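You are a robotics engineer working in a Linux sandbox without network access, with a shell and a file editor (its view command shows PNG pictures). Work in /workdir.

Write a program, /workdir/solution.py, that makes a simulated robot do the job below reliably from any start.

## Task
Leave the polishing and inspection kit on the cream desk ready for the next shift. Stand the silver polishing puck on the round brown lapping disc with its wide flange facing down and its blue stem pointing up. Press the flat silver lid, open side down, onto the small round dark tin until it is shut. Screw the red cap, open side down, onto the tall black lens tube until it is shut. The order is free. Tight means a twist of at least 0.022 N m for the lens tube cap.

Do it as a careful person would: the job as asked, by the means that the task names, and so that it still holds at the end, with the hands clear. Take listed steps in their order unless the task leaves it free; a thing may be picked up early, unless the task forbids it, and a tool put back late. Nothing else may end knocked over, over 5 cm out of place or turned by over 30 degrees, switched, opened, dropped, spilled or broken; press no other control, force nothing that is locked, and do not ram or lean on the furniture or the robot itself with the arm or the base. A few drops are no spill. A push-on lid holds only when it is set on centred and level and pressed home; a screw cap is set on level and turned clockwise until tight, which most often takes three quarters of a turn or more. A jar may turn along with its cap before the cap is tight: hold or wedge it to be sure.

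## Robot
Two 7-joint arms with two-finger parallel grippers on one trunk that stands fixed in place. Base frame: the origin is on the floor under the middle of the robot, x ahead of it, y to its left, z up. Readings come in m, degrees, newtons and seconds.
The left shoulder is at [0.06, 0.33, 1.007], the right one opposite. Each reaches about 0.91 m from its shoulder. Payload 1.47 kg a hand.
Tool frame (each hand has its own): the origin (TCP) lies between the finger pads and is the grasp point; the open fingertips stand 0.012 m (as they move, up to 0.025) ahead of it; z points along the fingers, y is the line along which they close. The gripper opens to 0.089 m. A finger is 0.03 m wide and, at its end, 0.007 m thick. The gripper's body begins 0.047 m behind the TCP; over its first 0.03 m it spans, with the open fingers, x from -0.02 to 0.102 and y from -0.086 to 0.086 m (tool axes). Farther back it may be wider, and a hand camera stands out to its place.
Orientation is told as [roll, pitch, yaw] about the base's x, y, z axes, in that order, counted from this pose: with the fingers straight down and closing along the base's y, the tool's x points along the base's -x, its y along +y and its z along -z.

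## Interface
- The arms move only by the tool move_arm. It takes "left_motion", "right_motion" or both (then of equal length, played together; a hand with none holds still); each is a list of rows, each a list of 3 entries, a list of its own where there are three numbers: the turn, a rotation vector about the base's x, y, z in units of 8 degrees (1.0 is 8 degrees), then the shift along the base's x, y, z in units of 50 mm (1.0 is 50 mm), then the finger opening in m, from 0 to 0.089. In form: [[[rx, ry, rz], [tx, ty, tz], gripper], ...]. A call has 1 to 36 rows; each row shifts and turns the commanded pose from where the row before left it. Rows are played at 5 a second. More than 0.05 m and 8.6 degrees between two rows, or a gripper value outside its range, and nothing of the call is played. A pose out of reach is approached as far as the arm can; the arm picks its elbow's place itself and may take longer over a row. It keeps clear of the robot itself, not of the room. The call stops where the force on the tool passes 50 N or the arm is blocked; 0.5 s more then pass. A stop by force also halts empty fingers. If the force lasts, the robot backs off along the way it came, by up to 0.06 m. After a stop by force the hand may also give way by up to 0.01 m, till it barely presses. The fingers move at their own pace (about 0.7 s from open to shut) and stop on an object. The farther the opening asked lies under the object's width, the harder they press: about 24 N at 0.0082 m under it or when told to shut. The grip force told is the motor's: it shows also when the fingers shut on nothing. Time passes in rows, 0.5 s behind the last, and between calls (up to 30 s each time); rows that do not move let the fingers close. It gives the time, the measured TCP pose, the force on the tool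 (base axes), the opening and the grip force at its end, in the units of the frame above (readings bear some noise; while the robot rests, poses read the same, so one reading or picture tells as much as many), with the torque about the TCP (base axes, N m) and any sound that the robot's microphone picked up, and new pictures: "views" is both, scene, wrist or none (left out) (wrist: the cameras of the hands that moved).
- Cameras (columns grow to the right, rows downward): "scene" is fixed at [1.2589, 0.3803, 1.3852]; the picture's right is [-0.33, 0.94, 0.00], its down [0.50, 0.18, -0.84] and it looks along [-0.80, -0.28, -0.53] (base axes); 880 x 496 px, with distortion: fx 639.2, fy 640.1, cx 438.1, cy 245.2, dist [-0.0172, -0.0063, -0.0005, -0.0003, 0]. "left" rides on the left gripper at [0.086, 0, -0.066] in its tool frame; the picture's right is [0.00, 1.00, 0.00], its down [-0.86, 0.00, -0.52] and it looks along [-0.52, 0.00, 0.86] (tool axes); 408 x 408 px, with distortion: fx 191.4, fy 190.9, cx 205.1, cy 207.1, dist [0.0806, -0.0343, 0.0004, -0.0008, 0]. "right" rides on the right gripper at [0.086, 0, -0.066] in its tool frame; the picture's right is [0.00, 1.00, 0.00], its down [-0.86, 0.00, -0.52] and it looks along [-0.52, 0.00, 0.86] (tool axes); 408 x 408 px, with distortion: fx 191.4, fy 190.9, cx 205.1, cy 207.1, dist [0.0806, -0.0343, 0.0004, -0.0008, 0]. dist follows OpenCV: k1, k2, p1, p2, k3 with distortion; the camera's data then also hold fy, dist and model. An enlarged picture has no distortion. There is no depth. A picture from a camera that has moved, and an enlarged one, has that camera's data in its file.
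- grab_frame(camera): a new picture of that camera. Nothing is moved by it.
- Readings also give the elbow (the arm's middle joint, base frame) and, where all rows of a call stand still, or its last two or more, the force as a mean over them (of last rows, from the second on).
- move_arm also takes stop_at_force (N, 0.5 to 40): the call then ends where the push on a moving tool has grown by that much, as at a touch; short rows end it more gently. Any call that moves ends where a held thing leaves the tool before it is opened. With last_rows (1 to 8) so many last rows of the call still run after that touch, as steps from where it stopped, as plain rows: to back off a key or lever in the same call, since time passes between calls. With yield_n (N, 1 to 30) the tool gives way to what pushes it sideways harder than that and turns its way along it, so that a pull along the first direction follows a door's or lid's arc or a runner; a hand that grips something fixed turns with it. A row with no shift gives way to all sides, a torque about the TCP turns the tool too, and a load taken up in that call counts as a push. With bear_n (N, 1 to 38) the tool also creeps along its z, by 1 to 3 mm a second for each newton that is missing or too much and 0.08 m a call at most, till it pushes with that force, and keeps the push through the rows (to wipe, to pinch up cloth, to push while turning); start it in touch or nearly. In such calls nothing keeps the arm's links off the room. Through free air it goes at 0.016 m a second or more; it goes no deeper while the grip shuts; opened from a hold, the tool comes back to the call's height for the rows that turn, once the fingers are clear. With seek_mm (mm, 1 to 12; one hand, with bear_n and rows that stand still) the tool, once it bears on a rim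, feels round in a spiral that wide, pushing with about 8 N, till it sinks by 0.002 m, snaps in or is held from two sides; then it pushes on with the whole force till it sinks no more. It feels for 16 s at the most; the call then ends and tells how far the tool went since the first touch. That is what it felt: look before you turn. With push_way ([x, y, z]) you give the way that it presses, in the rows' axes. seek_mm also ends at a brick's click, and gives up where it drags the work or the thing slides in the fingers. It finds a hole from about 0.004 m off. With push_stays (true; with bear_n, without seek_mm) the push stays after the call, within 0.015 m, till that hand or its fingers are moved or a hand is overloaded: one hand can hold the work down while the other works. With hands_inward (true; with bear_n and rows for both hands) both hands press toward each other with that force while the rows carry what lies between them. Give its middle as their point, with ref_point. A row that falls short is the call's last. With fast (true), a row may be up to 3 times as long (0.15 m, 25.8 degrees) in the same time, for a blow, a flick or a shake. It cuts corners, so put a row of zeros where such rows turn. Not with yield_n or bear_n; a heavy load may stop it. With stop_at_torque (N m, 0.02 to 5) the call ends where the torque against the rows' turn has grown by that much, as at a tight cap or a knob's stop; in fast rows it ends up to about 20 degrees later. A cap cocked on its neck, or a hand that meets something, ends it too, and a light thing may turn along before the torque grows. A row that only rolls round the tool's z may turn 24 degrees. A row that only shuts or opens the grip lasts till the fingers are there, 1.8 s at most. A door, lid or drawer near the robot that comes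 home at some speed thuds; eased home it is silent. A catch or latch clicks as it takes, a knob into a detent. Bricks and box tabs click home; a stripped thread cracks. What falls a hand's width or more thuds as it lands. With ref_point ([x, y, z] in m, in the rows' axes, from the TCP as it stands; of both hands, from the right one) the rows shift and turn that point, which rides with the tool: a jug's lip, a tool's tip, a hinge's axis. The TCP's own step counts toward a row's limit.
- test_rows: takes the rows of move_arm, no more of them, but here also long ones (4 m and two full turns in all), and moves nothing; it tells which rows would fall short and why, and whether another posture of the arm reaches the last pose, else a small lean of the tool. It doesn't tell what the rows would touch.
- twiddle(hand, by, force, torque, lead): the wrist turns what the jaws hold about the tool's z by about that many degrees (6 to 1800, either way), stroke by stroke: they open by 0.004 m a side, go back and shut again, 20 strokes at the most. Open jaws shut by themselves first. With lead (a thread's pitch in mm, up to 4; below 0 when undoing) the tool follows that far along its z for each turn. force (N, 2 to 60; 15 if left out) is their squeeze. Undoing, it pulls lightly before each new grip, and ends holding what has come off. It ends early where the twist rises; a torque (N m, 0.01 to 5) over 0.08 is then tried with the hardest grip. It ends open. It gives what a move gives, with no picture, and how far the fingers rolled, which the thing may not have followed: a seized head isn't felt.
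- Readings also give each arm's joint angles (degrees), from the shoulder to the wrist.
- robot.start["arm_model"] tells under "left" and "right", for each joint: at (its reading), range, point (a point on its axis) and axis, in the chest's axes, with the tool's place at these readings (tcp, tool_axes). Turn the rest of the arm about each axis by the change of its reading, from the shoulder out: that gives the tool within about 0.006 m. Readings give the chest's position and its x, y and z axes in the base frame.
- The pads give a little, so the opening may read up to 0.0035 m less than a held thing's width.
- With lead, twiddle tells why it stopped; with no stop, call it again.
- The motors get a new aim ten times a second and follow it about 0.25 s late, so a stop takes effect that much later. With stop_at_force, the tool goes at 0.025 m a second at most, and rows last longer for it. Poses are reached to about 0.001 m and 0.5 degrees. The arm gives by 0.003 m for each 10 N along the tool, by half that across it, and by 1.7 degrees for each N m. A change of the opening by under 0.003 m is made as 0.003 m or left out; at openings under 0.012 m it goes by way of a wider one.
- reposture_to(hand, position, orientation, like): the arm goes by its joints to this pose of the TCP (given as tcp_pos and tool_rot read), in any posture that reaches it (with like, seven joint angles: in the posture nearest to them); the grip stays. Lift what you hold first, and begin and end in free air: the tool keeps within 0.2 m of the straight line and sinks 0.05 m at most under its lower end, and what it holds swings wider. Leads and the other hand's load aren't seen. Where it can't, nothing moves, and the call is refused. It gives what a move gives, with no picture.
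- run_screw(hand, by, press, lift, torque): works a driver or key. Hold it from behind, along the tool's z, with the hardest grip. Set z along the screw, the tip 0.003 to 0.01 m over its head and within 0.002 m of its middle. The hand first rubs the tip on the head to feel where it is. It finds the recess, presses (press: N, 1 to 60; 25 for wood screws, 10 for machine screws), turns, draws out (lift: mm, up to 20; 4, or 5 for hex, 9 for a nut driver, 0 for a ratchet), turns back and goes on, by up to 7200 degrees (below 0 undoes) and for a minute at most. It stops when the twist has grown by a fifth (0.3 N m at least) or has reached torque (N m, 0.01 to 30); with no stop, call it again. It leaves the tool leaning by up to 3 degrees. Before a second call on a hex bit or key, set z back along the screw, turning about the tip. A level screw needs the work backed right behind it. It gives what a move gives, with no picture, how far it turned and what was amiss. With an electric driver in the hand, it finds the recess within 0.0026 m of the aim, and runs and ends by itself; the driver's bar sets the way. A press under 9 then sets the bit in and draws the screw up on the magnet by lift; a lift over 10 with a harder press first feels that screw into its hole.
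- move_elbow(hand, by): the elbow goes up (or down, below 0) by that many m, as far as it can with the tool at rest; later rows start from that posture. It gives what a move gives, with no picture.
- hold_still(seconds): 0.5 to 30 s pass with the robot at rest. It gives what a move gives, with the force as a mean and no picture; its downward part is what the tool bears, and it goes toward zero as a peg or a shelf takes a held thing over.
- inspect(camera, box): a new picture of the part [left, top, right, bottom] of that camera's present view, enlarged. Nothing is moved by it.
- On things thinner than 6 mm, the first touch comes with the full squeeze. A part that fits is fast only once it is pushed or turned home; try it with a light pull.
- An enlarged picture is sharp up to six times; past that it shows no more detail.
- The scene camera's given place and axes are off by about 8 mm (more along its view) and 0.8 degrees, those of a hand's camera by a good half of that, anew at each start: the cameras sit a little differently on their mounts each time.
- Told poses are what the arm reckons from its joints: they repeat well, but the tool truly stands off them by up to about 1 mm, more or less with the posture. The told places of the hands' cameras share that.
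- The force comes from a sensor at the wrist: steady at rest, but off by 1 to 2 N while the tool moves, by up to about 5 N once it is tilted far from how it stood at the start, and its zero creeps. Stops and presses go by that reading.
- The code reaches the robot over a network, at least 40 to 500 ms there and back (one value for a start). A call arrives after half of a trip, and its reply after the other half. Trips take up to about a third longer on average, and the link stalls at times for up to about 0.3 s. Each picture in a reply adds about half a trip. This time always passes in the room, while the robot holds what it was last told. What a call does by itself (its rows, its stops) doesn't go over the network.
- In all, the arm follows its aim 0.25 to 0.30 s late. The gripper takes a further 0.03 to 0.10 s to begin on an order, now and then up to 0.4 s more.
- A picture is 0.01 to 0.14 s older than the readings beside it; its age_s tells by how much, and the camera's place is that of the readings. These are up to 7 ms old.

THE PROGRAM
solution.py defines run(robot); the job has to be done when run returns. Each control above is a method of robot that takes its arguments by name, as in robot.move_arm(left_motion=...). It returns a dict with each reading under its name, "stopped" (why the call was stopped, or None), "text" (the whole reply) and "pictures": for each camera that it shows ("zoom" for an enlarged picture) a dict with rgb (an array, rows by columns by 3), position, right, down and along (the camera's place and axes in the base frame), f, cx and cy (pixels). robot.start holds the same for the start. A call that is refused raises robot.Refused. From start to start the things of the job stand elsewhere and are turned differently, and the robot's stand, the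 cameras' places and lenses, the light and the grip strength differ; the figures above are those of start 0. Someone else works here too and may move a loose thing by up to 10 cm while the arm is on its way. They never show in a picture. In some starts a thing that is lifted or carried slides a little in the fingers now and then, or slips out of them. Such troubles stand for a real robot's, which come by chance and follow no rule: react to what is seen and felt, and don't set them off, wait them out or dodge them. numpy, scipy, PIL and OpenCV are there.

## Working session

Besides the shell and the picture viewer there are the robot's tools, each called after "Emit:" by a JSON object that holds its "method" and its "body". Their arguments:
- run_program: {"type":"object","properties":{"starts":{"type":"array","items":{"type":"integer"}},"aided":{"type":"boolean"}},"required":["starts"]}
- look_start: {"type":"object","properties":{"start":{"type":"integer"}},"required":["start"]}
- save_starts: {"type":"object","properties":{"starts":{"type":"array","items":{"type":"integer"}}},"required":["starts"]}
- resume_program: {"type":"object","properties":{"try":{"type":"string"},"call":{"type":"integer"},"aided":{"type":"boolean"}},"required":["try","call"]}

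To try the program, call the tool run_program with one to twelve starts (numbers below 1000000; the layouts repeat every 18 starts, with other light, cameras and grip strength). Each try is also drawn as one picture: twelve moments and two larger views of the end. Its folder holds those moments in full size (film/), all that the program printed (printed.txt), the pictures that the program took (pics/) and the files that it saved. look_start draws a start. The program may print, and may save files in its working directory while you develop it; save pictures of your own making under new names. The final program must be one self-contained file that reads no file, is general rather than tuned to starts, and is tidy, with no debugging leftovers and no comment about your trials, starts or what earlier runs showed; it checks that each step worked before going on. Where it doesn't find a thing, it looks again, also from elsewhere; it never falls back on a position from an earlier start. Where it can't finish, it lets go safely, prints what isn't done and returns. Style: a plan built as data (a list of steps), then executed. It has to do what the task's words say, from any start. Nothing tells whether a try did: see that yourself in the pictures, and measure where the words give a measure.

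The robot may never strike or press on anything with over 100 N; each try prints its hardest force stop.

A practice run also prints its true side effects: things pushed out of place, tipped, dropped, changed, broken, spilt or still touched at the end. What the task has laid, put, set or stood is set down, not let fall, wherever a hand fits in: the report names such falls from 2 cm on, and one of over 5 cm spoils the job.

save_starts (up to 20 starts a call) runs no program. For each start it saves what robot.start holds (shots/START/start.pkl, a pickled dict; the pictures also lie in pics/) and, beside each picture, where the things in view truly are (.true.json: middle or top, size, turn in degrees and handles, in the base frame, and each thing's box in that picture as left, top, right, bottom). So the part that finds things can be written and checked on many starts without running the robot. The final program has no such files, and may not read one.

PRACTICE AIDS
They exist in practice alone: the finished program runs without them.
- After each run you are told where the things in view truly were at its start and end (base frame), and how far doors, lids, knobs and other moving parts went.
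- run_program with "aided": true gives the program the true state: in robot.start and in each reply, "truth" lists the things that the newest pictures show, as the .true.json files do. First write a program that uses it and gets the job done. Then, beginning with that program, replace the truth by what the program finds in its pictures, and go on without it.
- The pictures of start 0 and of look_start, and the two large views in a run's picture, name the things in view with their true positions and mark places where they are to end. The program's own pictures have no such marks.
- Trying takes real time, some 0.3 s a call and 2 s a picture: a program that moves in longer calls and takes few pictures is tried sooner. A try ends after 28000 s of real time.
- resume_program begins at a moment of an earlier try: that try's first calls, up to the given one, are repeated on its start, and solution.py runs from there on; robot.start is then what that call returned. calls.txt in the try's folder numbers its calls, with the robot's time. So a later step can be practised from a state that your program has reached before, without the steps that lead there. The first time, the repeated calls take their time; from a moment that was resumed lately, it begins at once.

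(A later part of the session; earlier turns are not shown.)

```bash
cd /workdir && cat src/50_room.py
```

```text
# ------------------------------------------------------------------ the desk and what is on it

class Desk:
    """The height of the desk, the places of the job's things, and all else that is in the way."""

    def __init__(self):
        self.height = None
        self.places, self.doubts = {}, []
        self.clutter = np.empty((0, 3))

    def top_of(self, name):
        return self.places[name] + SHAPES[name].height * UP

    def seat(self, step):
        return self.top_of(step.onto) + GRIPS[step.thing].seat * UP

    def raised(self, name):
        """Whether a thing is taken to rest on another one."""
        return name in self.places and self.places[name][2] > self.height + 0.0025

    def search(self, tops, name, near=None):
        """Notes where top views show a thing, or forgets its place. Returns whether they show it."""
        doubts = [place for doubted, place in self.doubts if doubted == name]
        score, place = max((top.find(name, doubts, near) for top in tops), key=lambda found: found[0])
        self.places.pop(name, None)
        if "disc" in self.places and np.linalg.norm(place - self.places["disc"]) < SHAPES["disc"].radius:
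            place[2] += SHAPES["disc"].height
        if score > 0.25:
            self.places[name] = place
        return name in self.places

    def digest(self, sweeps, wanted):
        """Reads the places of the wanted things and the clutter from each hand's survey views."""
        cloud = np.vstack([edge_cloud(views) for views in sweeps])
        self.height = self.height or commonest_level(cloud)
        tops = [TopView(views, self.height) for views in sweeps]
        for name in sorted(wanted, key=lambda name: name != "disc"):
            self.search(tops, name)
        for name, place in self.places.items():
            beside = np.linalg.norm((cloud - place)[:, :2], axis=1) - SHAPES[name].radius
            cloud = cloud[(beside > 0.012) | (cloud[:, 2] > place[2] + SHAPES[name].height + 0.03)]
        cloud = cloud[cloud[:, 2] > self.height + 0.012]
        cloud = cloud[cKDTree(cloud).query(cloud, k=6)[0][:, -1] < 0.01]
        cloud = cloud[np.argsort(-cloud[:, 2])]
        peaks = cloud[np.unique((cloud[:, :2] / 0.005).round(), axis=0, return_index=True)[1]]
        columns = (peaks - np.arange(0, 0.5, 0.012)[:, None, None] * UP).reshape(-1, 3)
        self.clutter = columns[columns[:, 2] > self.height]

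    def obstacles(self, *without):
        things = [foot + surface_points(SHAPES[name]) for name, foot in self.places.items() if name not in without]
        return np.vstack([self.clutter, *things])


def clearance(obstacles, hand, pose, gap, load=None):
    """The least distance, up to 0.04, between the obstacles and a hand with its forearm and load."""
    axes = axes_of(pose)
    local = (obstacles - pose[:3]) @ axes
    boxes = np.concatenate([finger_boxes(gap), HAND_BOXES])
    near = local[np.all((local > boxes.min((0, 1)) - 0.04) & (local < boxes.max((0, 1)) + 0.04), axis=1)]
    outside = np.maximum(np.maximum(boxes[:, None, 0] - near, near - boxes[:, None, 1]), 0)
    distances = [np.sqrt((outside ** 2).sum(2).min(initial=1))]
    wrist = pose[:3] - 0.247 * axes[:, 2]
    high = obstacles[obstacles[:, 2] > wrist[2] - 0.1]
    distances.append(line_distance(high, wrist, wrist - 0.25 * heading_way(hand.bearing(wrist))) - 0.055)
    if load:
        shape, around = SHAPES[load.name], obstacles - pose[:3] - axes @ load.offset
        beside, below = np.hypot(around[:, 0], around[:, 1]) - shape.radius, -around[:, 2] - slack(load.name)
        distances.append(np.hypot(np.maximum(beside, 0), np.maximum(below, 0)).min(initial=1))
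    return min(0.04, *distances)


def line_distance(points, start, end):
    way = end - start
    shares = np.clip((points - start) @ way / (way @ way), 0, 1)
    return np.linalg.norm(points - start - shares[:, None] * way, axis=1).min(initial=1)


def best_stance(obstacles, hand, foot, offset, tilt, gap):
    """The roomiest pose with this tilt that brings the tool's point `offset` to `foot`, and its merit."""
    best = (-np.inf, None)
    for swing in np.arange(-150, 151, 10):
        pose = pose_for(foot, offset, hand.bearing(foot) + swing, tilt)
        if hand.reaches(pose) and hand.reaches(shifted(pose, 0.03 * UP)):
            eye = pose[:3] + axes_of(pose) @ hand.lens.origin + HOVER * UP
            room = clearance(obstacles, hand, pose, gap)
            sight = min(line_distance(obstacles, foot, eye), 0.02)
            merit = np.log(np.clip(room, 0, 0.025) + 0.001) + 25 * sight - abs(swing) / 500 - abs(tilt) / 25
            if room > 0.002 and merit > best[0]:
                best = (merit, pose)
    return best


def route(obstacles, hand, goal, lowest):
    """Waypoints to the goal: up or down, across at the lowest clear height, and down."""
    def room(start, end):
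        if np.allclose(start[[0, 1, 3, 4]], end[[0, 1, 3, 4]]):
            return 0.04
        poses = np.array([start, *between(start, end, 0.012)])
        near = obstacles[np.all((obstacles > poses[:, :3].min(0) - 0.35) & (obstacles < poses[:, :3].max(0) + 0.35), 1)]
        return min(clearance(near, hand, pose, max(hand.gap, hand.opening), hand.load) for pose in poses)

    best = (0.004, None)
    for rise, detour in itertools.product((0, 0.02, 0.05, 0.09, 0.13), (False, True)):
        first, last = (hand.drawn_in(at_height(pose, lowest + rise)) for pose in (hand.pose, goal))
        back = [np.r_[min(pose[0], 0.47), pose[1:]] for pose in (first, last)]
        waypoints = [first, *back, last, goal] if detour else [first, last, goal]
        least = min(room(*leg) for leg in itertools.pairwise([hand.pose, *waypoints]))
        if least > MARGIN:
            return waypoints
        best = max(best, (least, waypoints), key=lambda option: option[0])
    if best[1] is None:
        raise Trouble("no clear way was found")
    return best[1]
```

```bash
cd /workdir && cat src/60_job.py
```

```text
# ------------------------------------------------------------------------------------ the job

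class Job:
    """Carries out the steps of a plan with both hands."""

    def __init__(self, robot, plan):
        self.robot, self.pending = robot, list(plan)
        self.hands = [Hand(robot, name) for name in SIDES]
        self.desk = Desk()
        self.surveyed = False
        self.home = None
        self.engaged = set()

    def run(self):
        for hand in self.hands:
            self.unfold(hand)
        for _ in range(ROUNDS):
            for step in list(self.pending):
                try:
                    self.perform(step)
                    self.pending.remove(step)
                    print(f"done: {step.words}")
                except (Trouble, self.robot.Refused) as trouble:
                    print(f"trouble while trying to {step.words}: {trouble}")
                    self.surveyed = False
                self.clear(*self.hands)
        for step in self.pending:
            print(f"not done: {step.words}")

    def perform(self, step):
        """Looks at the thing, and sets it on its target again until it is centred and finished."""
        if not self.surveyed:
            self.survey()
        for name in (step.thing, step.onto):
            if name not in self.desk.places:
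                raise Trouble(f"the {name} was not found")
        for _ in range(5):
            hand, pose = self.choose_grip(step)
            self.clear(*[other for other in self.hands if other is not hand])
            hand.grip(GRIPS[step.thing].opening)
            self.hover(hand, shifted(pose, HOVER * UP))
            miss = self.locate(hand, step.thing) - self.desk.seat(step)
            centred = np.hypot(*miss[:2]) < step.tolerance or step.thing in self.engaged
            if centred and getattr(self, step.finish)(hand, step):
                return
            self.take(hand, step.thing, *pose[3:])
            self.set_on(hand, step)
        raise Trouble(f"the {step.thing} does not seat on the {step.onto}")

    # Getting about

    def unfold(self, hand):
        """Lifts a hand from wherever it starts and turns its camera outward."""
        hand.play(between(hand.pose, np.r_[min(hand.tcp[0], 0.45), hand.tcp[1], 1.12, hand.pose[3:]], 0.035))
        hand.play(between(hand.pose, np.r_[0.42, 0.36 * hand.side, 1.17, hand.pose[3:]], 0.035))
        hand.repose(hand.ready_pose(PARK * hand.side))

    def parked(self, hand):
        return np.linalg.norm(hand.ready_pose(PARK * hand.side)[:3] - hand.tcp) < 0.01

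    def in_the_way(self, hand, *without):
        return self.desk.obstacles(*without, hand.load and hand.load.name)

    def go(self, hand, goal):
        """Takes a hand to a pose: high above the small things if empty, as low as can be if not."""
        if self.parked(hand):
            hand.repose(hand.ready_pose(hand.bearing(goal)))
        lowest = goal[2] if hand.load else max(self.desk.height + TRANSIT, min(goal[2], hand.tcp[2]))
        hand.move(*route(self.in_the_way(hand), hand, goal, lowest))

    def hover(self, hand, pose):
        """Goes to this pose, or as far above it as leaves room all round."""
        obstacles = self.in_the_way(hand)
        options = [hand.drawn_in(shifted(pose, rise * UP)) for rise in np.arange(0, 0.12, 0.01)]
        self.go(hand, next((option for option in options
                            if clearance(obstacles, hand, option, hand.gap, hand.load) > MARGIN), options[-1]))

    def clear(self, *hands):
        """Puts back what these hands still hold and parks them."""
        for hand, _ in itertools.product(hands, range(3)):
            try:
                if hand.load:
                    self.put_back(hand)
                if not self.parked(hand):
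                    self.go(hand, hand.ready_pose(hand.bearing(hand.tcp)))
                    hand.repose(hand.ready_pose(PARK * hand.side))
            except (Trouble, self.robot.Refused) as trouble:
                print(f"trouble while clearing the {hand.name} hand: {trouble}")
                self.surveyed = False

    # Finding the things

    def survey(self):
        """Sweeps both cameras over the desk; each is calibrated the first time."""
        wanted = [name for step in self.pending if not self.desk.raised(step.thing) or step.onto not in self.desk.places
                  for name in (step.thing, step.onto)]
        self.desk.digest([self.sweep(hand) for hand in self.hands], wanted)
        if any(hand.mount is None for hand in self.hands):
            for hand in self.hands:
                if hand.mount is None:
                    self.calibrate(hand)
            self.desk.digest([self.sweep(hand) for hand in self.hands], wanted)
        self.surveyed = True

    def sweep(self, hand):
        stations = [np.array([0.43 + 0.06 * (k % 2), hand.side * (0.02 + 0.07 * k), 1.19, 0, 48]) for k in range(8)]
        hand.opening, views = 0.0, []
        hand.repose(hand.ready_pose(hand.bearing(stations[0])))
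        for station in stations:
            hand.move(station)
            views.append(hand.look())
        hand.move(hand.ready_pose(PARK * hand.side))
        return views

    def calibrate(self, hand):
        """Looks at the most accessible thing from several sides to learn the camera's true mount."""
        obstacles, options = self.desk.obstacles(), []
        for (name, foot), middle in itertools.product(self.desk.places.items(), (0, -40, 40)):
            poses = [pose_for(foot + SHAPES[name].height * UP, offset, hand.bearing(foot) + middle + swing, tilt)
                     for swing, tilt, offset in CALIBRATION_VIEWS]
            poses = [pose for pose in poses if hand.reaches(pose) and clearance(obstacles, hand, pose, 0.05) > 0.03]
            merit = len(poses) - 1.5 * (name in ("disc", "tube")) - np.linalg.norm(foot - hand.shoulder)
            options.append((merit - 2 * sum(doubted == name for doubted, _ in self.desk.doubts), name, poses))
        _, name, poses = max(options, key=lambda option: option[0], default=(0, None, []))
        if len(poses) < 4:
            raise Trouble(f"the {hand.name} camera has nothing to be calibrated on")
        hand.grip(0.05)
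        sightings, foot = [], self.desk.places[name]
        for pose in poses:
            self.go(hand, pose)
            try:
                sightings.append(hand.measure(name, foot, 0.028, 0.02))
            except Missing:
                self.desk.doubts.append((name, foot))
                raise
            foot = np.mean([sighting.foot for sighting in sightings], 0)
        self.desk.height = hand.calibrate(name, sightings)[2]
        self.desk.places = {name: np.r_[place[:2], self.desk.height] for name, place in self.desk.places.items()}
        self.clear(hand)

    def locate(self, hand, name):
        """Measures a thing at its known place from close by, if need be again from higher up."""
        place = self.desk.places[name]
        for reach in (0.012, 0.02):
            try:
                self.desk.places[name] = np.r_[hand.measure(name, place, reach).foot[:2], place[2]]
                return self.desk.places[name]
            except Missing:
                hand.move(hand.drawn_in(shifted(hand.pose, 0.025 * UP)))
        self.desk.doubts.append((name, place))
        self.desk.places[name] = np.r_[place[:2], self.desk.height]
        raise Missing(name)

    def look_round(self, hand, name):
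        """Rises where the hand is and looks for a thing that has left its place."""
        place = self.desk.places[name]
        hand.move(hand.drawn_in(at_height(hand.pose, self.desk.height + TRANSIT + 0.03)))
        if not self.desk.search([TopView([hand.look()], self.desk.height)], name, place):
            raise Missing(name)
        self.desk.places[name][:2] = hand.measure(name, self.desk.places[name], 0.025).foot[:2]

    # Taking and setting down

    def choose_grip(self, step):
        """The hand and pose that take the thing so that it can also be set on its target."""
        grip, best = GRIPS[step.thing], (-np.inf, None, None)
        source, target = self.desk.places[step.thing], self.desk.seat(step)
        at_target = self.desk.obstacles(step.thing, step.onto)
        at_source = at_target if self.desk.raised(step.thing) else self.desk.obstacles(step.thing)
        for hand, tilt in itertools.product(self.hands, grip.tilts):
            merit, pose = best_stance(at_source, hand, source, grip.offset(tilt), tilt, grip.opening)
            merit += best_stance(at_target, hand, target, grip.offset(tilt), tilt, grip.opening)[0]
            merit -= np.linalg.norm(target - hand.shoulder) + 0.2 * self.parked(hand)
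            best = max(best, (merit, hand, pose), key=lambda option: option[0])
        if best[1] is None:
            raise Trouble(f"no grip takes the {step.thing} to the {step.onto}")
        return best[1:]

    def take(self, hand, name, heading, tilt):
        """Comes down round a measured thing from above and shuts the fingers on it."""
        grip, foot = GRIPS[name], self.desk.places[name]
        pose = pose_for(foot, grip.offset(tilt), heading, tilt)
        hand.move(hand.drawn_in(at_height(pose, hand.tcp[2])))
        if name == "puck" or foot[2] > self.desk.height + 0.01:
            pose[2] -= 0.0025
            hand.move(pose, guarded=True)
        else:
            touch = foot[2] + tip_ahead(hand.gap) * np.cos(np.radians(tilt)) + 0.016 * abs(np.sin(np.radians(tilt)))
            if not hand.touch_down(at_height(pose, touch), 0.004):
                raise Trouble(f"the desk was not felt beside the {name}")
            pose[2] += hand.tcp[2] - touch
        hand.settle(pose)
        hand.grip(0.0)
        if abs(hand.gap - grip.width) > 0.004:
            hand.grip(grip.opening)
            raise Trouble(f"the fingers did not close on the {name}")
        hand.load = Load(name, (foot - hand.tcp) @ hand.axes * [1, 0, 1])
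        if not self.desk.raised(name):
            self.home = foot

    def stance(self, hand, foot, *without):
        """The pose in which the hand stands what it holds at this place, if there is room for it."""
        load = hand.load
        return best_stance(self.in_the_way(hand, *without), hand, foot, load.offset, hand.pose[4],
                           GRIPS[load.name].opening)[1]

    def set_on(self, hand, step):
        """Carries the held thing to its target, following that if it has been moved, and lets go."""
        for _ in range(3):
            pose = self.stance(hand, self.desk.seat(step), step.onto)
            if pose is None:
                raise Trouble(f"there is no room for the hand at the {step.onto}")
            self.hover(hand, shifted(pose, (slack(step.thing) + MARGIN) * UP - 0.045 * heading_way(pose[3])))
            if step.finish != "leave":
                hand.measure_load()
            try:
                self.locate(hand, step.onto)
                self.land(hand, step, *pose[3:])
                return self.release(hand)
            except Missing:
                self.look_round(hand, step.onto)
        raise Missing(step.onto)

    def land(self, hand, step, heading, tilt):
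        """Lowers the held thing until it touches its target, and corrects where it touches."""
        seat = self.desk.places[step.thing] = self.desk.seat(step)
        pose, early = pose_for(seat, hand.load.offset, heading, tilt), slack(step.thing) + 0.004
        hand.move(hand.drawn_in(at_height(pose, hand.tcp[2])))
        for _ in range(4):
            if not hand.touch_down(pose, early):
                raise Missing(step.onto)
            if np.hypot(*(hand.load_foot() - seat)[:2]) < step.tolerance / 2:
                break
            pose[2], early = hand.tcp[2], 0.003

    def release(self, hand):
        name, hand.load = hand.load.name, None
        hand.grip(GRIPS[name].opening)

    def put_back(self, hand):
        """Stands the held thing on the desk where it was taken, or as near to that as there is room."""
        name, obstacles = hand.load.name, self.in_the_way(hand)
        for step, angle in itertools.product((0, 0.03, 0.06, 0.09), range(-90, 91, 45)):
            spot = self.home + step * heading_way(angle)
            room = np.linalg.norm((obstacles - spot)[:, :2], axis=1).min() - SHAPES[name].radius
            pose = self.stance(hand, spot) if room > 0.008 else None
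            if pose is not None:
                self.hover(hand, shifted(pose, (slack(name) + MARGIN) * UP))
                hand.touch_down(pose, slack(name) + 0.004)
                self.desk.places[name] = spot
                return self.release(hand)
        raise Trouble(f"there is no room to put the {name} down")

    # Finishing a step: the hand hovers over the centred thing; the result is whether it holds

    def leave(self, hand, step):
        return self.desk.raised(step.thing)

    def press(self, hand, step):
        """Presses the lid's middle with the shut fingers, harder each time, until it snaps."""
        above, heading, tilt = hand.pose[2:]
        tip = [-0.013 * np.sign(tilt) * (abs(tilt) > 1.5), 0, tip_ahead(0)]
        hand.grip(0.0)
        if not hand.touch_down(pose_for(self.desk.top_of(step.thing), tip, heading, tilt), 0.005):
            raise Missing(step.thing)
        shut = any("snap" in hand.bear([hand.pose] * 10, force)["text"] for force in (10, 18, 25, 32, 38))
        hand.move(shifted(hand.pose, -0.03 * hand.push_way()))
        hand.move(at_height(hand.pose, above))
        hand.grip(GRIPS[step.thing].opening)
        self.locate(hand, step.thing)
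        return shut

    def free_headings(self, hand, step):
        """The first and last heading between which the hand can turn clockwise round the cap."""
        obstacles, grip = self.desk.obstacles(step.thing, step.onto), GRIPS[step.thing]
        foot, (start, tilt) = self.desk.places[step.thing], hand.pose[3:]

        def last(heading, way):
            pose = pose_for(foot, grip.offset(tilt), heading + way, tilt)
            free = all(hand.reaches(place) and clearance(obstacles, hand, place, grip.opening) > MARGIN
                       for place in (pose, shifted(pose, 0.03 * UP)))
            return last(heading + way, way) if free else heading

        return last(start, 5), last(start, -5)

    def screw(self, hand, step):
        """Turns the cap clockwise in strokes, bearing down so that the desk holds the tube. The cap
        is shut when it has run freely on the thread and then takes the wanted twist."""
        first, last = self.free_headings(hand, step)
        offset, tilt, run = GRIPS[step.thing].offset(hand.pose[4]), hand.pose[4], 0
        for _ in range(int(800 / max(first - last, 40)) + 3):
            hand.move(*hand.round_about(offset, first))
            self.locate(hand, step.thing)
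            self.take(hand, step.thing, first, tilt)
            hand.bear([hand.pose] * 8, BEAR)
            stopped = hand.bear(hand.round_about(hand.load.offset, last), BEAR, stop_at_torque=TIGHT)["stopped"]
            run += first - hand.pose[3]
            if run > 90:
                self.engaged.add(step.thing)
            tight = stopped and hand.pose[3] > last + 15 and hand.try_twist(15) >= TIGHT
            hand.ease_off()
            self.desk.places[step.thing][:2] = self.desk.places[step.onto][:2] = hand.load_foot()[:2]
            self.release(hand)
            hand.move(hand.drawn_in(shifted(hand.pose, 0.04 * UP)))
            if tight:
                self.locate(hand, step.thing)
                return step.thing in self.engaged
        raise Trouble("the cap does not come tight")


def run(robot):
    Job(robot, PLAN).run()
```

```bash
cd /workdir && cat dev/wrap.py dev/dev.sh dev/build.sh dev/sm.sh dev/v.sh dev/ed.py dev/sim.py; cat dev/tf.py; ls runs; nproc
```

```text
# ======== development wrapper ========
import pickle as _pk, time as _tm, sys as _sys, traceback as _tb
_log = open("log.txt", "w")
_N = {'puck':'polishing puck','disc':'lapping disc','tin':'gel tin','lid':'gel tin lid','tube':'extra long lens tube','cap':'lens tube cap'}
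_HANDS = []; _T = {}; _S = {'n': 0, 'clock': 0, 'fits': 0, 'digests': 0}
def _f(a, k=1, d=1): return '[' + ' '.join(f'{x*k:.{d}f}' for x in np.ravel(a)) + ']'
def L(*a): print(*a, file=_log, flush=True)
_print = print
class _Robot:
    def __init__(s, r):
        s.r = r; s.start = r.start; s.Refused = r.Refused; s.note(r.start)
        if not {'left', 'right'} <= set(r.start.get('pictures') or {}):
            s.start = dict(r.hold_still(seconds=0.5), pictures={c: r.grab_frame(camera=c)['pictures'][c] for c in ('left', 'right')})
    def note(s, o):
        for t in o.get('truth') or []:
            if t['name'] not in _N.values() or 'centre' not in t: continue
            old = _T.get(t['name']); _T[t['name']] = t; n = [k for k in _N if _N[k] == t['name']][0]
            h = next((h for h in _HANDS if h.load and h.load.name == n), None)
            if h and h.name + '_tool_rot' not in o: continue
            if h:
                ax = tool_axes(*o[h.name + '_tool_rot']); d = np.array(t['centre']) - o[h.name + '_tcp_pos'] - ax @ h.load.offset - SHAPES[n].height / 2 * UP
                yaw = o[h.name + '_tool_rot'][2] + 180; d = np.array([d @ heading_way(yaw), d @ heading_way(yaw + 90), d[2], t['tilt'] / 2000])
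                if _S.get('load') is not h.load or abs(d - _S['d']).max() > 0.0017: L('   HELD', n, _f(d[:3], 1000), 'tilt', t['tilt']); _S['d'] = d; _S['load'] = h.load
            elif old and (np.linalg.norm(np.subtract(old['centre'], t['centre'])) > 0.004 or abs(old['tilt'] - t['tilt']) > 2): L('   TRUTH', n, old['centre'], t['centre'], 'tilt', t['tilt'])
    def __getattr__(s, k):
        def call(**kw):
            o = getattr(s.r, k)(**kw); _S['n'] += 1; s.note(o)
            if k in ('move_arm', 'reposture_to', 'hold_still'):
                h = kw.get('hand') or ('left' if 'left_motion' in kw else 'right')
                fr = _sys._getframe(1); names = []
                while fr and len(names) < 4:
                    if fr.f_code.co_name not in ('play', '<listcomp>', 'call', 'w'): names.append(fr.f_code.co_name)
                    fr = fr.f_back
                opt = {a: b for a, b in kw.items() if a.startswith(('stop', 'bear'))}
                L(_S['n'], f"{o['clock']:.0f}s", h[0], '<'.join(names[:3]), len(kw.get(h + '_motion', [])), *opt.values(), _f(o[h+'_tcp_pos'], 1000), _f(o[h+'_tool_rot']), 'F', _f(o[h+'_ft_force']), 'Tz', o[h+'_wrist_torque'][2], 'g', round(o[h+'_finger_gap']*1000, 1), *([o[h+'_grip_force']] if names[0] == 'grip' else []), 'j3/7', *[round(o[h+'_joint angles'][i]) for i in (2, 6)], (o['stopped'] or '')[:50], *[l[:160] for l in o['text'].split('\n') if l and not l.startswith(('left', 'right', 'chest', 'clock', 'stop', 'truth', 'pic'))])
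            return o
        return call
_fit = fit_shape
def fit_shape(view, shape, guess, *a):
    r = _fit(view, shape, guess, *a); name = [n for n in SHAPES if SHAPES[n] is shape][0]; _S['fits'] += 1
    t = _T.get(_N[name]); st = np.r_[r.foot, r.lean]
    L('   FIT', _S['fits'], name, _f(r.foot, 1000, 2), 'd', _f(r.foot - guess[:3], 1000, 1), 'lean', _f(r.lean), f'sup {r.support:.2f}', *(['true', t['centre'][:2], t['foot_top_z'][0], t['tilt']] if t else []))
    im = (np.exp(view.log) - 20).clip(0, 255); im[~view.free] = im[~view.free] * 0.7 + [0, 0, 60]; im = im.clip(0, 255).astype(np.uint8)
    for p in view.project(place_on(visible_edges(shape, st, view.origin)[0], st)): cv2.circle(im, tuple(p.round().astype(int).tolist()), 1, (0, 255, 0), -1)
    cv2.imwrite(f"fit{_S['fits']:02d}_{name}.jpg", im[..., ::-1])
    _pk.dump((dict(vars(view), log=(np.exp(view.log) - 20).round().astype(np.uint8)), name, guess, a), open(f"fit{_S['fits']:02d}.pkl", 'wb'))
    return r
_digest = Desk.digest
def _dg(s, sweeps, wanted):
    t = _tm.process_time(); _digest(s, sweeps, wanted); _S['digests'] += 1
    L('   DIGEST', f'{_tm.process_time()-t:.0f}s desk {s.height:.4f}', len(s.clutter), {n: _f(p[:2], 1000, 0) + (' e' + _f(p[:2] - _T[_N[n]]['centre'][:2], 1000, 0) if _N[n] in _T else '') for n, p in s.places.items()})
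    _pk.dump(([[dict(vars(v), log=(np.exp(v.log) - 20).round().astype(np.uint8)) for v in vs] for vs in sweeps], wanted, vars(s)), open(f"digest{_S['digests']}.pkl", 'wb'))
Desk.digest = _dg
_hi = Hand.__init__
def _h(s, *a): _hi(s, *a); _HANDS.append(s)
Hand.__init__ = _h
_cal = Hand.calibrate
def _cl(s, name, sightings):
    r = _cal(s, name, sightings); L('   MOUNT', s.name, name, _f(s.mount[:3], 1000), _f(s.mount[3:], 1, 2), 'foot', _f(r, 1000, 2)); return r
Hand.calibrate = _cl
_cg = Job.choose_grip
def _c(s, step):
    t = _tm.process_time(); h, p = _cg(s, step)
    L('   GRIP', step.thing, h.name, _f(p[3:]), f'bearing {h.bearing(p):.0f} room', round(1000 * clearance(s.desk.obstacles(step.thing), h, p, GRIPS[step.thing].opening), 1), f'{_tm.process_time()-t:.1f}s'); return h, p
Job.choose_grip = _c
def print(*a, **k):
    if 'file' in k: return _print(*a, **k)
    _print(*a); L('PRINT', *a)
_run = run
def run(robot):
    t = _tm.time(); _run(_Robot(robot)); L('real', round(_tm.time() - t), 'cpu', round(_tm.process_time()))
cd /workdir; cat src/*.py > dev/sol.py; cat src/*.py dev/wrap.py > solution.py; python -c "import ast;ast.parse(open('/workdir/solution.py').read())"
cd /workdir; cat src/*.py > ${1:-dev/sol.py}
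for r in "$@"; do echo "== $r"; grep "PRINT\|HELD\|TRUTH\|MOUNT\|GRIP\|^real\|passed its\|left the tool\|heard: th\|sup 0.[0-7]\|try_twist<screw 3" $r/log.txt | sed 's/ j3\/7 [-0-9]* / /; s/stopped in row/row/; s/^   //; s/ bearing.* room/ room/; s/PRINT done: \([a-z]*\).*/DONE \1/; s/.*bear<try_twist.*Tz/TWIST/; s/ tilt 0$//; s/ [0-9.]*s$//; s/ foot \[.* \([0-9.]*\)\]/ z\1/' | cut -c1-150 | tr '\n' '|' ; echo; done
sed -n "$2,$3p" runs/$1/log.txt | grep -v "settle\|move<sweep\|repose<\|unfold" | sed 's/ j3\/7 [-0-9]* / /; s/stopped in row/row/; s/([a-z]* hand): the//; s/<<genexpr>//; s/^   //; s/lean \[-*0.0 -*0.0\] //; s/<perform//; s/trouble while//' | cut -c1-${4:-135}
def sub(path, *pairs):
    path='/workdir/'+path; s=open(path).read()
    for a,b in pairs:
        assert s.count(a)==1, (path,a,s.count(a))
        s=s.replace(a,b)
    open(path,'w').write(s)
def span(path,a,b,new):
    path='/workdir/'+path; s=open(path).read(); i=s.index(a); j=s.index(b,i) if b else len(s)
    open(path,'w').write(s[:i]+new+s[j:])
import sys; sys.path.insert(0,'/workdir/dev')
from tf import *
class R:
    Refused=RuntimeError
    start=pickle.load(open('/workdir/shots/0/start.pkl','rb'))
def put(h,pose): h.pose=np.array(pose,float); h.tcp=h.pose[:3]; h.axes=axes_of(h.pose)
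def job_of(p):
    sw,wanted,dv=pickle.load(open(p,'rb')); j=Job(R(),PLAN); vars(j.desk).update(dv)
    for h in j.hands: put(h,h.ready_pose(PARK*h.side))
    return j,sw
def hmap(j,scale=3):
    c=j.desk.clutter; H=np.zeros((130,320))
    ij=((c[:,:2]-[0.35,-0.8])/0.005).astype(int); ok=(ij>=0).all(1)&(ij<H.shape).all(1)
    np.maximum.at(H,tuple(ij[ok].T),c[ok,2]-j.desk.height)
    im=cv2.applyColorMap((np.clip(H/0.35,0,1)*255).astype(np.uint8),cv2.COLORMAP_TURBO); im[H==0]=255
    im=cv2.resize(im,None,fx=scale,fy=scale,interpolation=cv2.INTER_NEAREST)
    for n,p in j.desk.places.items():
        q=((p[:2]-[0.35,-0.8])/0.005*scale).astype(int)[::-1]; cv2.circle(im,tuple(q.tolist()),int(SHAPES[n].radius/0.005*scale),(0,0,0),1); cv2.putText(im,n,tuple(q.tolist()),0,0.4,(0,0,255))
    return im
import sys,pickle,json,glob,time; sys.path.insert(0,'/workdir/dev')
import os; os.system('sh /workdir/dev/build.sh')
from sol import *
import sol
class H: pass
def fake(o,a,m):
    h=H(); h.tcp=np.array(o[a+'_tcp_pos']); h.axes=tool_axes(*o[a+'_tool_rot']); h.gap=o[a+'_finger_gap']; h.mount=m; return h
def old():
    cal=pickle.load(open('/workdir/dev/cal2.pkl','rb'))
    def load(s):
        out=[]; f=open(f'/workdir/runs/013_start{s}/close.pkl','rb')
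        while True:
            try: x=pickle.load(f)
            except EOFError: return out
            out+= x if isinstance(x,list) else [x]
    D=[d for s in(4,5,12,16) for h in('left','right') for d in load(s) if d[0]==h]
    return [(s,d[1],View(d[5],fake(d[3],d[0],m)),g) for d,(s,m,g) in zip(D,cal)]
def view_of(v):
    w=View.__new__(View); vars(w).update(v); w.log=np.log(v['log'].astype(np.float32)+20); return w
def saved(p):
    v,name,guess,a=pickle.load(open(p,'rb')); return view_of(v),name,guess,a
def overlay(view,name,r,txt='',size=300):
    st=np.r_[r.foot,r.lean]; im=(np.exp(view.log)-20).clip(0,255); im=255*(im/np.percentile(im,99.5)).clip(0,1)**0.7
    im[~view.free]=im[~view.free]*0.8+[0,0,40]; im=im.clip(0,255).astype(np.uint8)
    for p in view.project(place_on(visible_edges(SHAPES[name],st,view.origin)[0],st))[::2]: cv2.circle(im,tuple(p.round().astype(int).tolist()),1,(0,255,0),-1)
    im=cv2.resize(im,(size,size),interpolation=cv2.INTER_AREA); cv2.putText(im,txt,(2,12),0,0.42,(0,255,255)); return im
def show(ims,cols=5):
    while len(ims)%cols: ims.append(np.zeros_like(ims[0]))
    cv2.imwrite('/tmp/m.png',np.vstack([np.hstack(ims[i:i+cols]) for i in range(0,len(ims),cols)])[...,::-1])
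def f(a,k=1,d=1): return '['+' '.join(f'{x*k:.{d}f}' for x in np.ravel(a))+']'
002_start0
004_start0
005_start0
006_start0
007_start3
008_start14
009_start8
010_start8
011_start2
012_start10
012_start14
012_start3
012_start6
012_start7
012_start9
013_start12
013_start16
013_start4
013_start5
014_start13
015_start1
016_start1
017_start1
018_start1
019_start20
019_start22
019_start23
019_start25
019_start27
019_start32
2
```

```bash
cd /workdir && grep -n "PRINT\|HELD" runs/019_start20/log.txt | cut -c1-260; echo; grep -n "PRINT\|HELD" runs/019_start22/log.txt | cut -c1-260
```

```text
93:   HELD lid [1.2 -0.5 -1.5] tilt 0
119:PRINT done: press the lid onto the tin
125:PRINT trouble while trying to screw the cap onto the lens tube: no clear way was found
152:PRINT trouble while trying to stand the puck on the lapping disc: no clear way was found
189:   HELD cap [0.7 -0.8 -0.4] tilt 0
193:   HELD cap [0.5 -0.2 -3.6] tilt 1
209:   HELD cap [-0.5 -0.4 0.2] tilt 1
212:PRINT trouble while trying to screw the cap onto the lens tube: the cap is not where it was expected
214:   HELD cap [-6.4 -1.0 56.1] tilt 0
216:PRINT trouble while clearing the right hand: the right arm was stopped: stopped in row 16 (right hand): the force on the tool passed its limit at 52 N (the readings are from after the stop); the commanded pose is now the measured one
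217:   HELD cap [-8.7 0.0 56.6] tilt 1
220:PRINT trouble while clearing the right hand: the right arm was stopped: stopped in row 3 (right hand): the force on the tool changed by as much as was asked; the commanded pose now lies on the row's line, as far along as the tool got
223:PRINT trouble while clearing the right hand: the right arm was stopped: stopped in row 3 (right hand): the force on the tool changed by as much as was asked; the commanded pose now lies on the row's line, as far along as the tool got
235:   HELD cap [-5.7 -0.1 44.6] tilt 2
238:   HELD cap [-41.3 -1.1 23.5] tilt 46
255:   HELD cap [-6.4 -0.8 45.0] tilt 2
262:   HELD cap [-8.2 -0.4 50.5] tilt 0
264:   HELD cap [-8.4 -0.4 53.4] tilt 0
266:PRINT trouble while clearing the right hand: the right arm was stopped: stopped in row 3 (right hand): the force on the tool changed by as much as was asked; the commanded pose now lies on the row's line, as far along as the tool got
269:PRINT trouble while clearing the right hand: the right arm was stopped: stopped in row 3 (right hand): the force on the tool changed by as much as was asked; the commanded pose now lies on the row's line, as far along as the tool got
272:PRINT trouble while clearing the right hand: the right arm was stopped: stopped in row 3 (right hand): the force on the tool changed by as much as was asked; the commanded pose now lies on the row's line, as far along as the tool got
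280:   HELD puck [36.2 -8.3 -45.8] tilt 0
281:   HELD cap [-8.6 -0.6 54.1] tilt 1
283:PRINT trouble while trying to stand the puck on the lapping disc: the puck slipped out of the fingers
286:PRINT trouble while clearing the right hand: there is no room to put the cap down
287:PRINT trouble while clearing the right hand: there is no room to put the cap down
288:PRINT trouble while clearing the right hand: there is no room to put the cap down
302:   HELD cap [-49.6 -1.0 27.9] tilt 48
319:   HELD cap [-8.4 -0.7 53.5] tilt 1
332:PRINT trouble while trying to screw the cap onto the lens tube: the cap is not where it was expected
333:PRINT trouble while clearing the right hand: there is no room to put the cap down
334:PRINT trouble while clearing the right hand: there is no room to put the cap down
335:PRINT trouble while clearing the right hand: there is no room to put the cap down
348:PRINT trouble while trying to stand the puck on the lapping disc: the cap slipped out of the fingers
372:PRINT trouble while trying to screw the cap onto the lens tube: the cap was not found
406:   HELD puck [1.6 0.2 -1.3] tilt 0
418:PRINT done: stand the puck on the lapping disc
421:PRINT trouble while trying to screw the cap onto the lens tube: the cap was not found
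443:PRINT trouble while trying to screw the cap onto the lens tube: the tube was not found
465:PRINT trouble while trying to screw the cap onto the lens tube: the cap was not found
487:PRINT trouble while trying to screw the cap onto the lens tube: the cap was not found
488:PRINT not done: screw the cap onto the lens tube

42:PRINT trouble while trying to press the lid onto the tin: the lid is not where it was expected
131:   HELD cap [-2.4 -0.2 -0.3] tilt 0
135:   HELD cap [1.7 0.0 0.2] tilt 1
148:   HELD cap [-1.0 -0.7 0.3] tilt 1
153:   HELD cap [2.6 0.9 0.5] tilt 1
161:PRINT trouble while trying to screw the cap onto the lens tube: the tube is not where it was expected
163:   HELD cap [6.3 0.6 58.5] tilt 1
166:PRINT trouble while clearing the right hand: the right arm was stopped: stopped in row 2 (right hand): the force on the tool changed by as much as was asked; the commanded pose now lies on the row's line, as far along as the tool got
169:PRINT trouble while clearing the right hand: the right arm was stopped: stopped in row 3 (right hand): the force on the tool changed by as much as was asked; the commanded pose now lies on the row's line, as far along as the tool got
171:   HELD cap [8.1 0.1 58.8] tilt 1
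174:PRINT trouble while clearing the right hand: the right arm was stopped: stopped in row 3 (right hand): the force on the tool changed by as much as was asked; the commanded pose now lies on the row's line, as far along as the tool got
186:   HELD cap [5.1 0.4 58.5] tilt 2
189:   HELD cap [-44.4 0.5 41.2] tilt 50
206:   HELD cap [4.2 0.3 58.9] tilt 2
213:   HELD cap [4.6 15.4 49.5] tilt 22
215:PRINT trouble while clearing the right hand: the right arm was stopped: stopped in row 28 (right hand): the held thing left the tool; the commanded pose is now the measured one
217:   HELD cap [5.2 5.8 49.0] tilt 11
219:PRINT trouble while clearing the right hand: the right arm was stopped: stopped in row 3 (right hand): the held thing left the tool; the commanded pose is now the measured one
221:   HELD cap [-63.8 7.5 -18.8] tilt 88
223:PRINT trouble while clearing the right hand: the cap slipped out of the fingers
240:PRINT trouble while trying to stand the puck on the lapping disc: the fingers did not close on the puck
277:   HELD lid [-0.1 -0.1 0.0] tilt 0
303:PRINT done: press the lid onto the tin
314:PRINT trouble while trying to screw the cap onto the lens tube: the cap is not where it was expected
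346:   HELD puck [-0.4 0.2 -1.5] tilt 0
358:PRINT done: stand the puck on the lapping disc
361:PRINT trouble while trying to screw the cap onto the lens tube: the tube was not found
383:PRINT trouble while trying to screw the cap onto the lens tube: the tube was not found
405:PRINT trouble while trying to screw the cap onto the lens tube: the tube was not found
427:PRINT trouble while trying to screw the cap onto the lens tube: the tube was not found
449:PRINT trouble while trying to screw the cap onto the lens tube: the tube was not found
471:PRINT trouble while trying to screw the cap onto the lens tube: the tube was not found
472:PRINT not done: screw the cap onto the lens tube
```

```bash
cd /workdir && sh dev/v.sh 019_start20 176 216 170; echo; sh dev/v.sh 019_start20 273 284 170; echo;  sh dev/v.sh 019_start22 120 166 170
```

```text
GRIP cap right [-6.2 0.0] bearing -6 room 25.7 0.7s
226 420s r grip<run 2 [404.2 -491.2 1076.2] [0.1 0.4 155.2] F [0.2 1.1 0.0] Tz 0.0 g 48.0 0.1 13 
228 426s r move<go<hover 16 [690.6 -399.2 837.9] [0.0 0.0 173.7] F [0.5 0.8 0.7] Tz 0.0 g 48.0 0 
FIT 18 cap [690.73 -400.60 751.80] d [0.5 -1.9 0.8] sup 1.00 true [0.691, -0.4] 0.75 0
230 428s r move<take 1 [690.1 -400.4 837.9] [0.0 -0.1 173.7] F [0.5 0.9 0.0] Tz 0.0 g 48.0 0 
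231 431s r move<touch_down<take 12 5 [691.7 -400.9 777.4] [0.0 -0.1 173.7] F [0.6 1.0 -0.2] Tz 0.0 g 48.0 0 
235 438s r touch_down<take 14 3 [690.5 -400.6 773.2] [0.0 -0.1 173.8] F [-0.2 0.7 0.4] Tz 0.01 g 48.0 0 row 11  force on the t
237 440s r grip<take 2 [690.5 -400.4 776.0] [0.0 -0.1 173.7] F [0.3 0.9 0.0] Tz 0.0 g 34.8 28.8 0 
HELD cap [0.7 -0.8 -0.4] tilt 0
238 444s r move<go<hover 16 [552.2 -375.0 899.8] [0.2 -0.2 174.7] F [0.1 0.9 0.0] Tz 0.0 g 34.8 0 
FIT 19 cap [550.54 -375.54 873.73] d [-1.9 -0.4 0.9] lean [5.1 -0.5] sup 0.81 true [0.553, -0.376] 0.873 0
FIT 20 tube [597.83 -381.60 752.26] d [0.8 -2.6 1.2] sup 0.96 true [0.598, -0.381] 0.75 0
HELD cap [0.5 -0.2 -3.6] tilt 1
241 447s r move<land<set_on 3 [598.1 -381.9 900.0] [-0.4 0.2 174.8] F [0.8 0.8 0.1] Tz 0.0 g 34.3 0 
242 449s r move<touch_down<land 2 5 [597.6 -381.5 890.7] [0.2 -0.2 174.7] F [0.2 0.9 0.2] Tz 0.0 g 34.3 0 
TRUTH tube [0.598, -0.381, 0.8] [0.598, -0.387, 0.801] tilt 4
243 452s r touch_down<land<set_on 26 3 [597.8 -381.9 883.4] [0.2 -0.2 174.8] F [0.4 0.4 0.6] Tz 0.0 g 34.3 0 row 15  force on the t
TRUTH tube [0.598, -0.387, 0.801] [0.598, -0.389, 0.8] tilt 1
TRUTH cap [0.598, -0.383, 0.86] [0.598, -0.388, 0.859] tilt 1
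244 454s r grip<release<set_on 2 [597.5 -380.9 883.2] [0.2 -0.2 174.8] F [0.3 0.4 0.2] Tz 0.0 g 47.5 0.0 0 
GRIP cap right [-5.5 0.0] bearing -5 room 10.7 0.6s
245 456s r grip<run 2 [597.5 -380.9 883.3] [0.2 -0.2 174.8] F [0.5 0.5 0.5] Tz 0.0 g 47.5 0.1 0 
246 457s r move<go<hover 3 [597.5 -382.0 939.3] [-0.3 0.1 174.3] F [0.3 0.7 -0.1] Tz 0.0 g 47.5 0 
FIT 21 cap [597.58 -391.22 854.66] d [-0.3 -9.6 1.6] sup 0.93 true [0.597, -0.391] 0.852 0
248 459s r move<take 1 [598.1 -391.8 939.1] [0.1 0.1 174.8] F [0.4 0.3 0.2] Tz 0.0 g 47.5 -1 
249 463s r move<take 13 5 [597.5 -391.6 877.4] [0.0 -0.2 174.6] F [0.2 0.8 0.4] Tz 0.0 g 47.5 -1 
250 464s r grip<take 2 [597.5 -391.8 877.1] [0.0 -0.2 174.6] F [0.2 0.9 0.3] Tz 0.0 g 34.3 27.9 -1 
TRUTH tube [0.597, -0.391, 0.8] [0.553, -0.376, 0.821] tilt 1
HELD cap [-0.5 -0.4 0.2] tilt 1
251 466s r move<go<hover 6 [553.5 -376.6 898.3] [0.0 -0.2 174.6] F [0.4 0.3 -0.5] Tz 0.01 g 34.3 0 
FIT 22 cap [548.55 -376.73 871.69] d [-5.0 -0.1 -0.5] lean [9.5 -0.9] sup 0.70 true [0.553, -0.377] 0.873 1
PRINT  trying to screw the cap onto the lens tube: the cap is not where it was expected
TRUTH tube [0.553, -0.376, 0.821] [0.693, -0.401, 0.8] tilt 0
HELD cap [-6.4 -1.0 56.1] tilt 0
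253 472s r move<go<hover 16 [699.0 -400.7 820.4] [-0.1 0.8 173.7] F [-0.7 0.7 1.2] Tz 0.0 g 29.9 0 row 16  force on the t
PRINT  clearing the right hand: the right arm was stopped: row 16  force on the tool passed its limit at 52 N (the readings are from after the stop); the commanded pose i

301 560s l grip<run 2 [404.4 490.0 1076.8] [-0.5 0.0 -155.3] F [-0.8 0.2 0.1] Tz 0.01 g 31.9 0.0 13 
303 568s l move<go<hover 21 [836.2 -38.3 853.9] [-0.1 48.1 154.5] F [-1.1 0.2 0.4] Tz 0.02 g 31.9 3 
FIT 23 puck [845.87 -42.31 749.77] d [-2.5 0.5 -1.3] sup 0.93 true [0.849, -0.042] 0.75 0
305 570s l move<take 1 [834.0 -36.1 853.4] [-0.1 48.0 154.5] F [-1.0 0.1 0.1] Tz 0.03 g 31.9 3 
306 574s l move<take 13 5 [834.0 -36.3 791.4] [-0.1 48.1 154.5] F [-1.2 0.3 0.2] Tz 0.03 g 31.9 3 
307 575s l grip<take 2 [833.9 -36.3 791.2] [0.0 48.0 154.5] F [-1.1 0.2 0.4] Tz 0.03 g 16.1 27.8 3 
HELD puck [36.2 -8.3 -45.8] tilt 0
HELD cap [-8.6 -0.6 54.1] tilt 1
308 578s l move<go<hover 16 [723.2 51.5 835.4] [0.2 48.0 157.9] F [-1.2 0.2 -0.1] Tz 0.02 g 0.0 5 row 11  held thing left
PRINT  trying to stand the puck on the lapping disc: the puck slipped out of the fingers
309 583s l move<go<clear 18 [410.4 183.0 1077.1] [0.0 0.3 157.4] F [-0.9 0.5 -0.4] Tz 0.01 g 0.0 -1 

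DIGEST 15s desk 0.7507 20632 {'disc': '[590 83] e[1 2]', 'lid': '[581 -53] e[1 2]', 'tin': '[641 -49] e[1 2]', 'cap': '[570 -229] e[0 6]', 'tube': '[692 -204] e[-1 -1]', 
GRIP cap right [-18.9 0.0] bearing 11 room 24.7 0.6s
163 286s r grip<run 2 [403.1 -491.3 1076.1] [-0.2 0.0 155.1] F [0.2 0.0 -0.1] Tz -0.01 g 48.0 0.2 13 
165 291s r move<go<hover 13 [571.1 -231.0 837.6] [-0.1 -0.2 161.2] F [0.2 0.0 0.2] Tz -0.01 g 48.0 30 
FIT 19 cap [571.09 -236.14 751.52] d [0.8 -6.7 0.9] sup 1.00 true [0.57, -0.235] 0.75 0
167 293s r move<take 1 [570.8 -235.9 837.4] [-0.1 -0.2 161.2] F [0.1 0.0 -0.2] Tz -0.01 g 48.0 29 
168 296s r move<touch_down<take 12 5 [570.6 -235.8 777.4] [0.2 0.2 161.2] F [0.1 0.0 0.0] Tz -0.01 g 47.5 30 
169 298s r touch_down<take 13 3 [570.7 -235.7 773.4] [-0.2 0.5 161.2] F [0.0 0.1 0.0] Tz -0.01 g 48.0 30 row 7  force on the to
171 301s r grip<take 2 [570.9 -236.0 776.7] [-0.1 -0.1 161.2] F [0.1 0.3 0.0] Tz -0.01 g 34.8 20.9 29 
HELD cap [-2.4 -0.2 -0.3] tilt 0
172 304s r move<go<hover 13 [648.1 -212.4 899.8] [0.0 -0.1 -168.5] F [0.0 0.1 0.4] Tz 0.0 g 34.8 1 
FIT 20 cap [644.26 -213.79 872.54] d [-4.1 -1.4 0.8] lean [6.2 1.3] sup 0.75 true [0.646, -0.213] 0.873 0
FIT 21 tube [693.90 -203.93 751.86] d [1.6 -0.0 1.2] sup 0.99 true [0.693, -0.203] 0.75 0
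HELD cap [1.7 0.0 0.2] tilt 1
175 306s r move<land<set_on 3 [698.1 -202.8 900.3] [0.5 0.0 -169.1] F [0.2 0.1 0.4] Tz -0.02 g 34.8 2 
176 308s r move<touch_down<land 2 5 [697.6 -202.5 892.1] [-0.2 -0.2 -168.5] F [0.1 0.2 0.0] Tz -0.01 g 34.8 1 
177 313s r touch_down<land<set_on 27 3 [697.2 -202.7 879.3] [-0.2 -0.2 -168.6] F [0.1 0.3 0.4] Tz -0.01 g 34.8 1 row 22  force on the t
178 314s r grip<release<set_on 2 [697.2 -202.8 879.3] [-0.2 -0.2 -168.6] F [0.2 0.5 -0.1] Tz -0.01 g 47.5 0.1 1 
GRIP cap right [11.2 0.0] bearing 11 room 10.6 0.5s
179 316s r grip<run 2 [697.2 -202.8 879.3] [-0.2 -0.2 -168.6] F [0.2 0.2 0.0] Tz -0.01 g 47.5 0.1 1 
180 318s r move<go<hover 3 [694.5 -203.9 937.2] [0.3 0.0 -168.6] F [0.1 0.2 0.1] Tz -0.01 g 47.5 1 
FIT 22 cap [696.07 -203.71 853.97] d [2.2 0.2 1.3] sup 1.00 true [0.695, -0.203] 0.852 0
182 320s r move<take 1 [696.3 -203.1 939.3] [-0.2 -0.1 -168.6] F [0.2 0.0 0.4] Tz -0.01 g 47.5 1 
183 324s r move<take 13 5 [696.2 -203.2 876.2] [0.3 0.0 -169.1] F [-0.1 0.3 0.2] Tz -0.01 g 47.5 2 
184 326s r grip<take 2 [696.3 -203.1 876.7] [0.3 0.0 -169.1] F [0.0 0.5 0.1] Tz 0.0 g 34.8 21.0 2 
TRUTH tube [0.695, -0.203, 0.8] [0.648, -0.213, 0.822] tilt 1
HELD cap [-1.0 -0.7 0.3] tilt 1
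185 328s r move<go<hover 6 [649.2 -213.1 898.2] [-0.1 0.0 -168.6] F [0.1 0.1 -0.6] Tz -0.01 g 34.8 1 
FIT 23 cap [645.24 -214.47 872.58] d [-3.6 -1.3 0.4] lean [7.6 1.5] sup 0.75 true [0.648, -0.214] 0.874 1
FIT 24 tube [682.46 -213.56 750.63] d [-11.4 -9.6 -0.0] sup 0.21 true [0.648, -0.213] 0.771 1
TRUTH tube [0.648, -0.213, 0.822] [0.648, -0.213, 0.846] tilt 1
HELD cap [2.6 0.9 0.5] tilt 1
188 330s r move<locate<set_on 2 [649.6 -213.0 923.0] [-0.1 0.0 -168.6] F [0.1 0.1 -0.7] Tz -0.01 g 34.8 1 
FIT 25 tube [674.18 -210.66 752.34] d [-19.7 -6.7 1.7] sup 0.15 true [0.648, -0.213] 0.796 1
TRUTH tube [0.648, -0.213, 0.846] [0.648, -0.213, 0.872] tilt 1
190 331s r move<locate<set_on 2 [649.9 -212.9 948.3] [-0.1 0.0 -168.6] F [0.3 0.0 -1.2] Tz 0.0 g 34.8 1 
TRUTH tube [0.648, -0.213, 0.872] [0.649, -0.213, 0.864] tilt 1
191 332s r move<look_round<set_on 1 [650.0 -212.8 940.7] [-0.1 0.0 -168.6] F [0.2 0.4 -0.5] Tz -0.01 g 34.8 1 
FIT 26 tube [620.64 -213.16 748.66] d [-1.0 2.3 -2.0] sup 0.57 true [0.648, -0.213] 0.814 1
PRINT  trying to screw the cap onto the lens tube: the tube is not where it was expected
TRUTH tube [0.648, -0.213, 0.864] [0.574, -0.24, 0.8] tilt 1
HELD cap [6.3 0.6 58.5] tilt 1
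194 341s r move<go<hover 29 [575.2 -238.9 817.9] [-0.1 -1.3 40.1] F [-5.4 -0.4 34.6] Tz 0.0 g 30.5 144 
195 342s r move<touch_down<put_back 7 5 [574.7 -239.2 818.5] [-0.2 -0.4 40.4] F [-1.2 0.3 3.2] Tz 0.0 g 30.5 144 row 2  force on the to
PRINT  clearing the right hand: the right arm was stopped: row 2  force on the tool changed by as much as was asked; the commanded pose now lies on the row's line, as far
```

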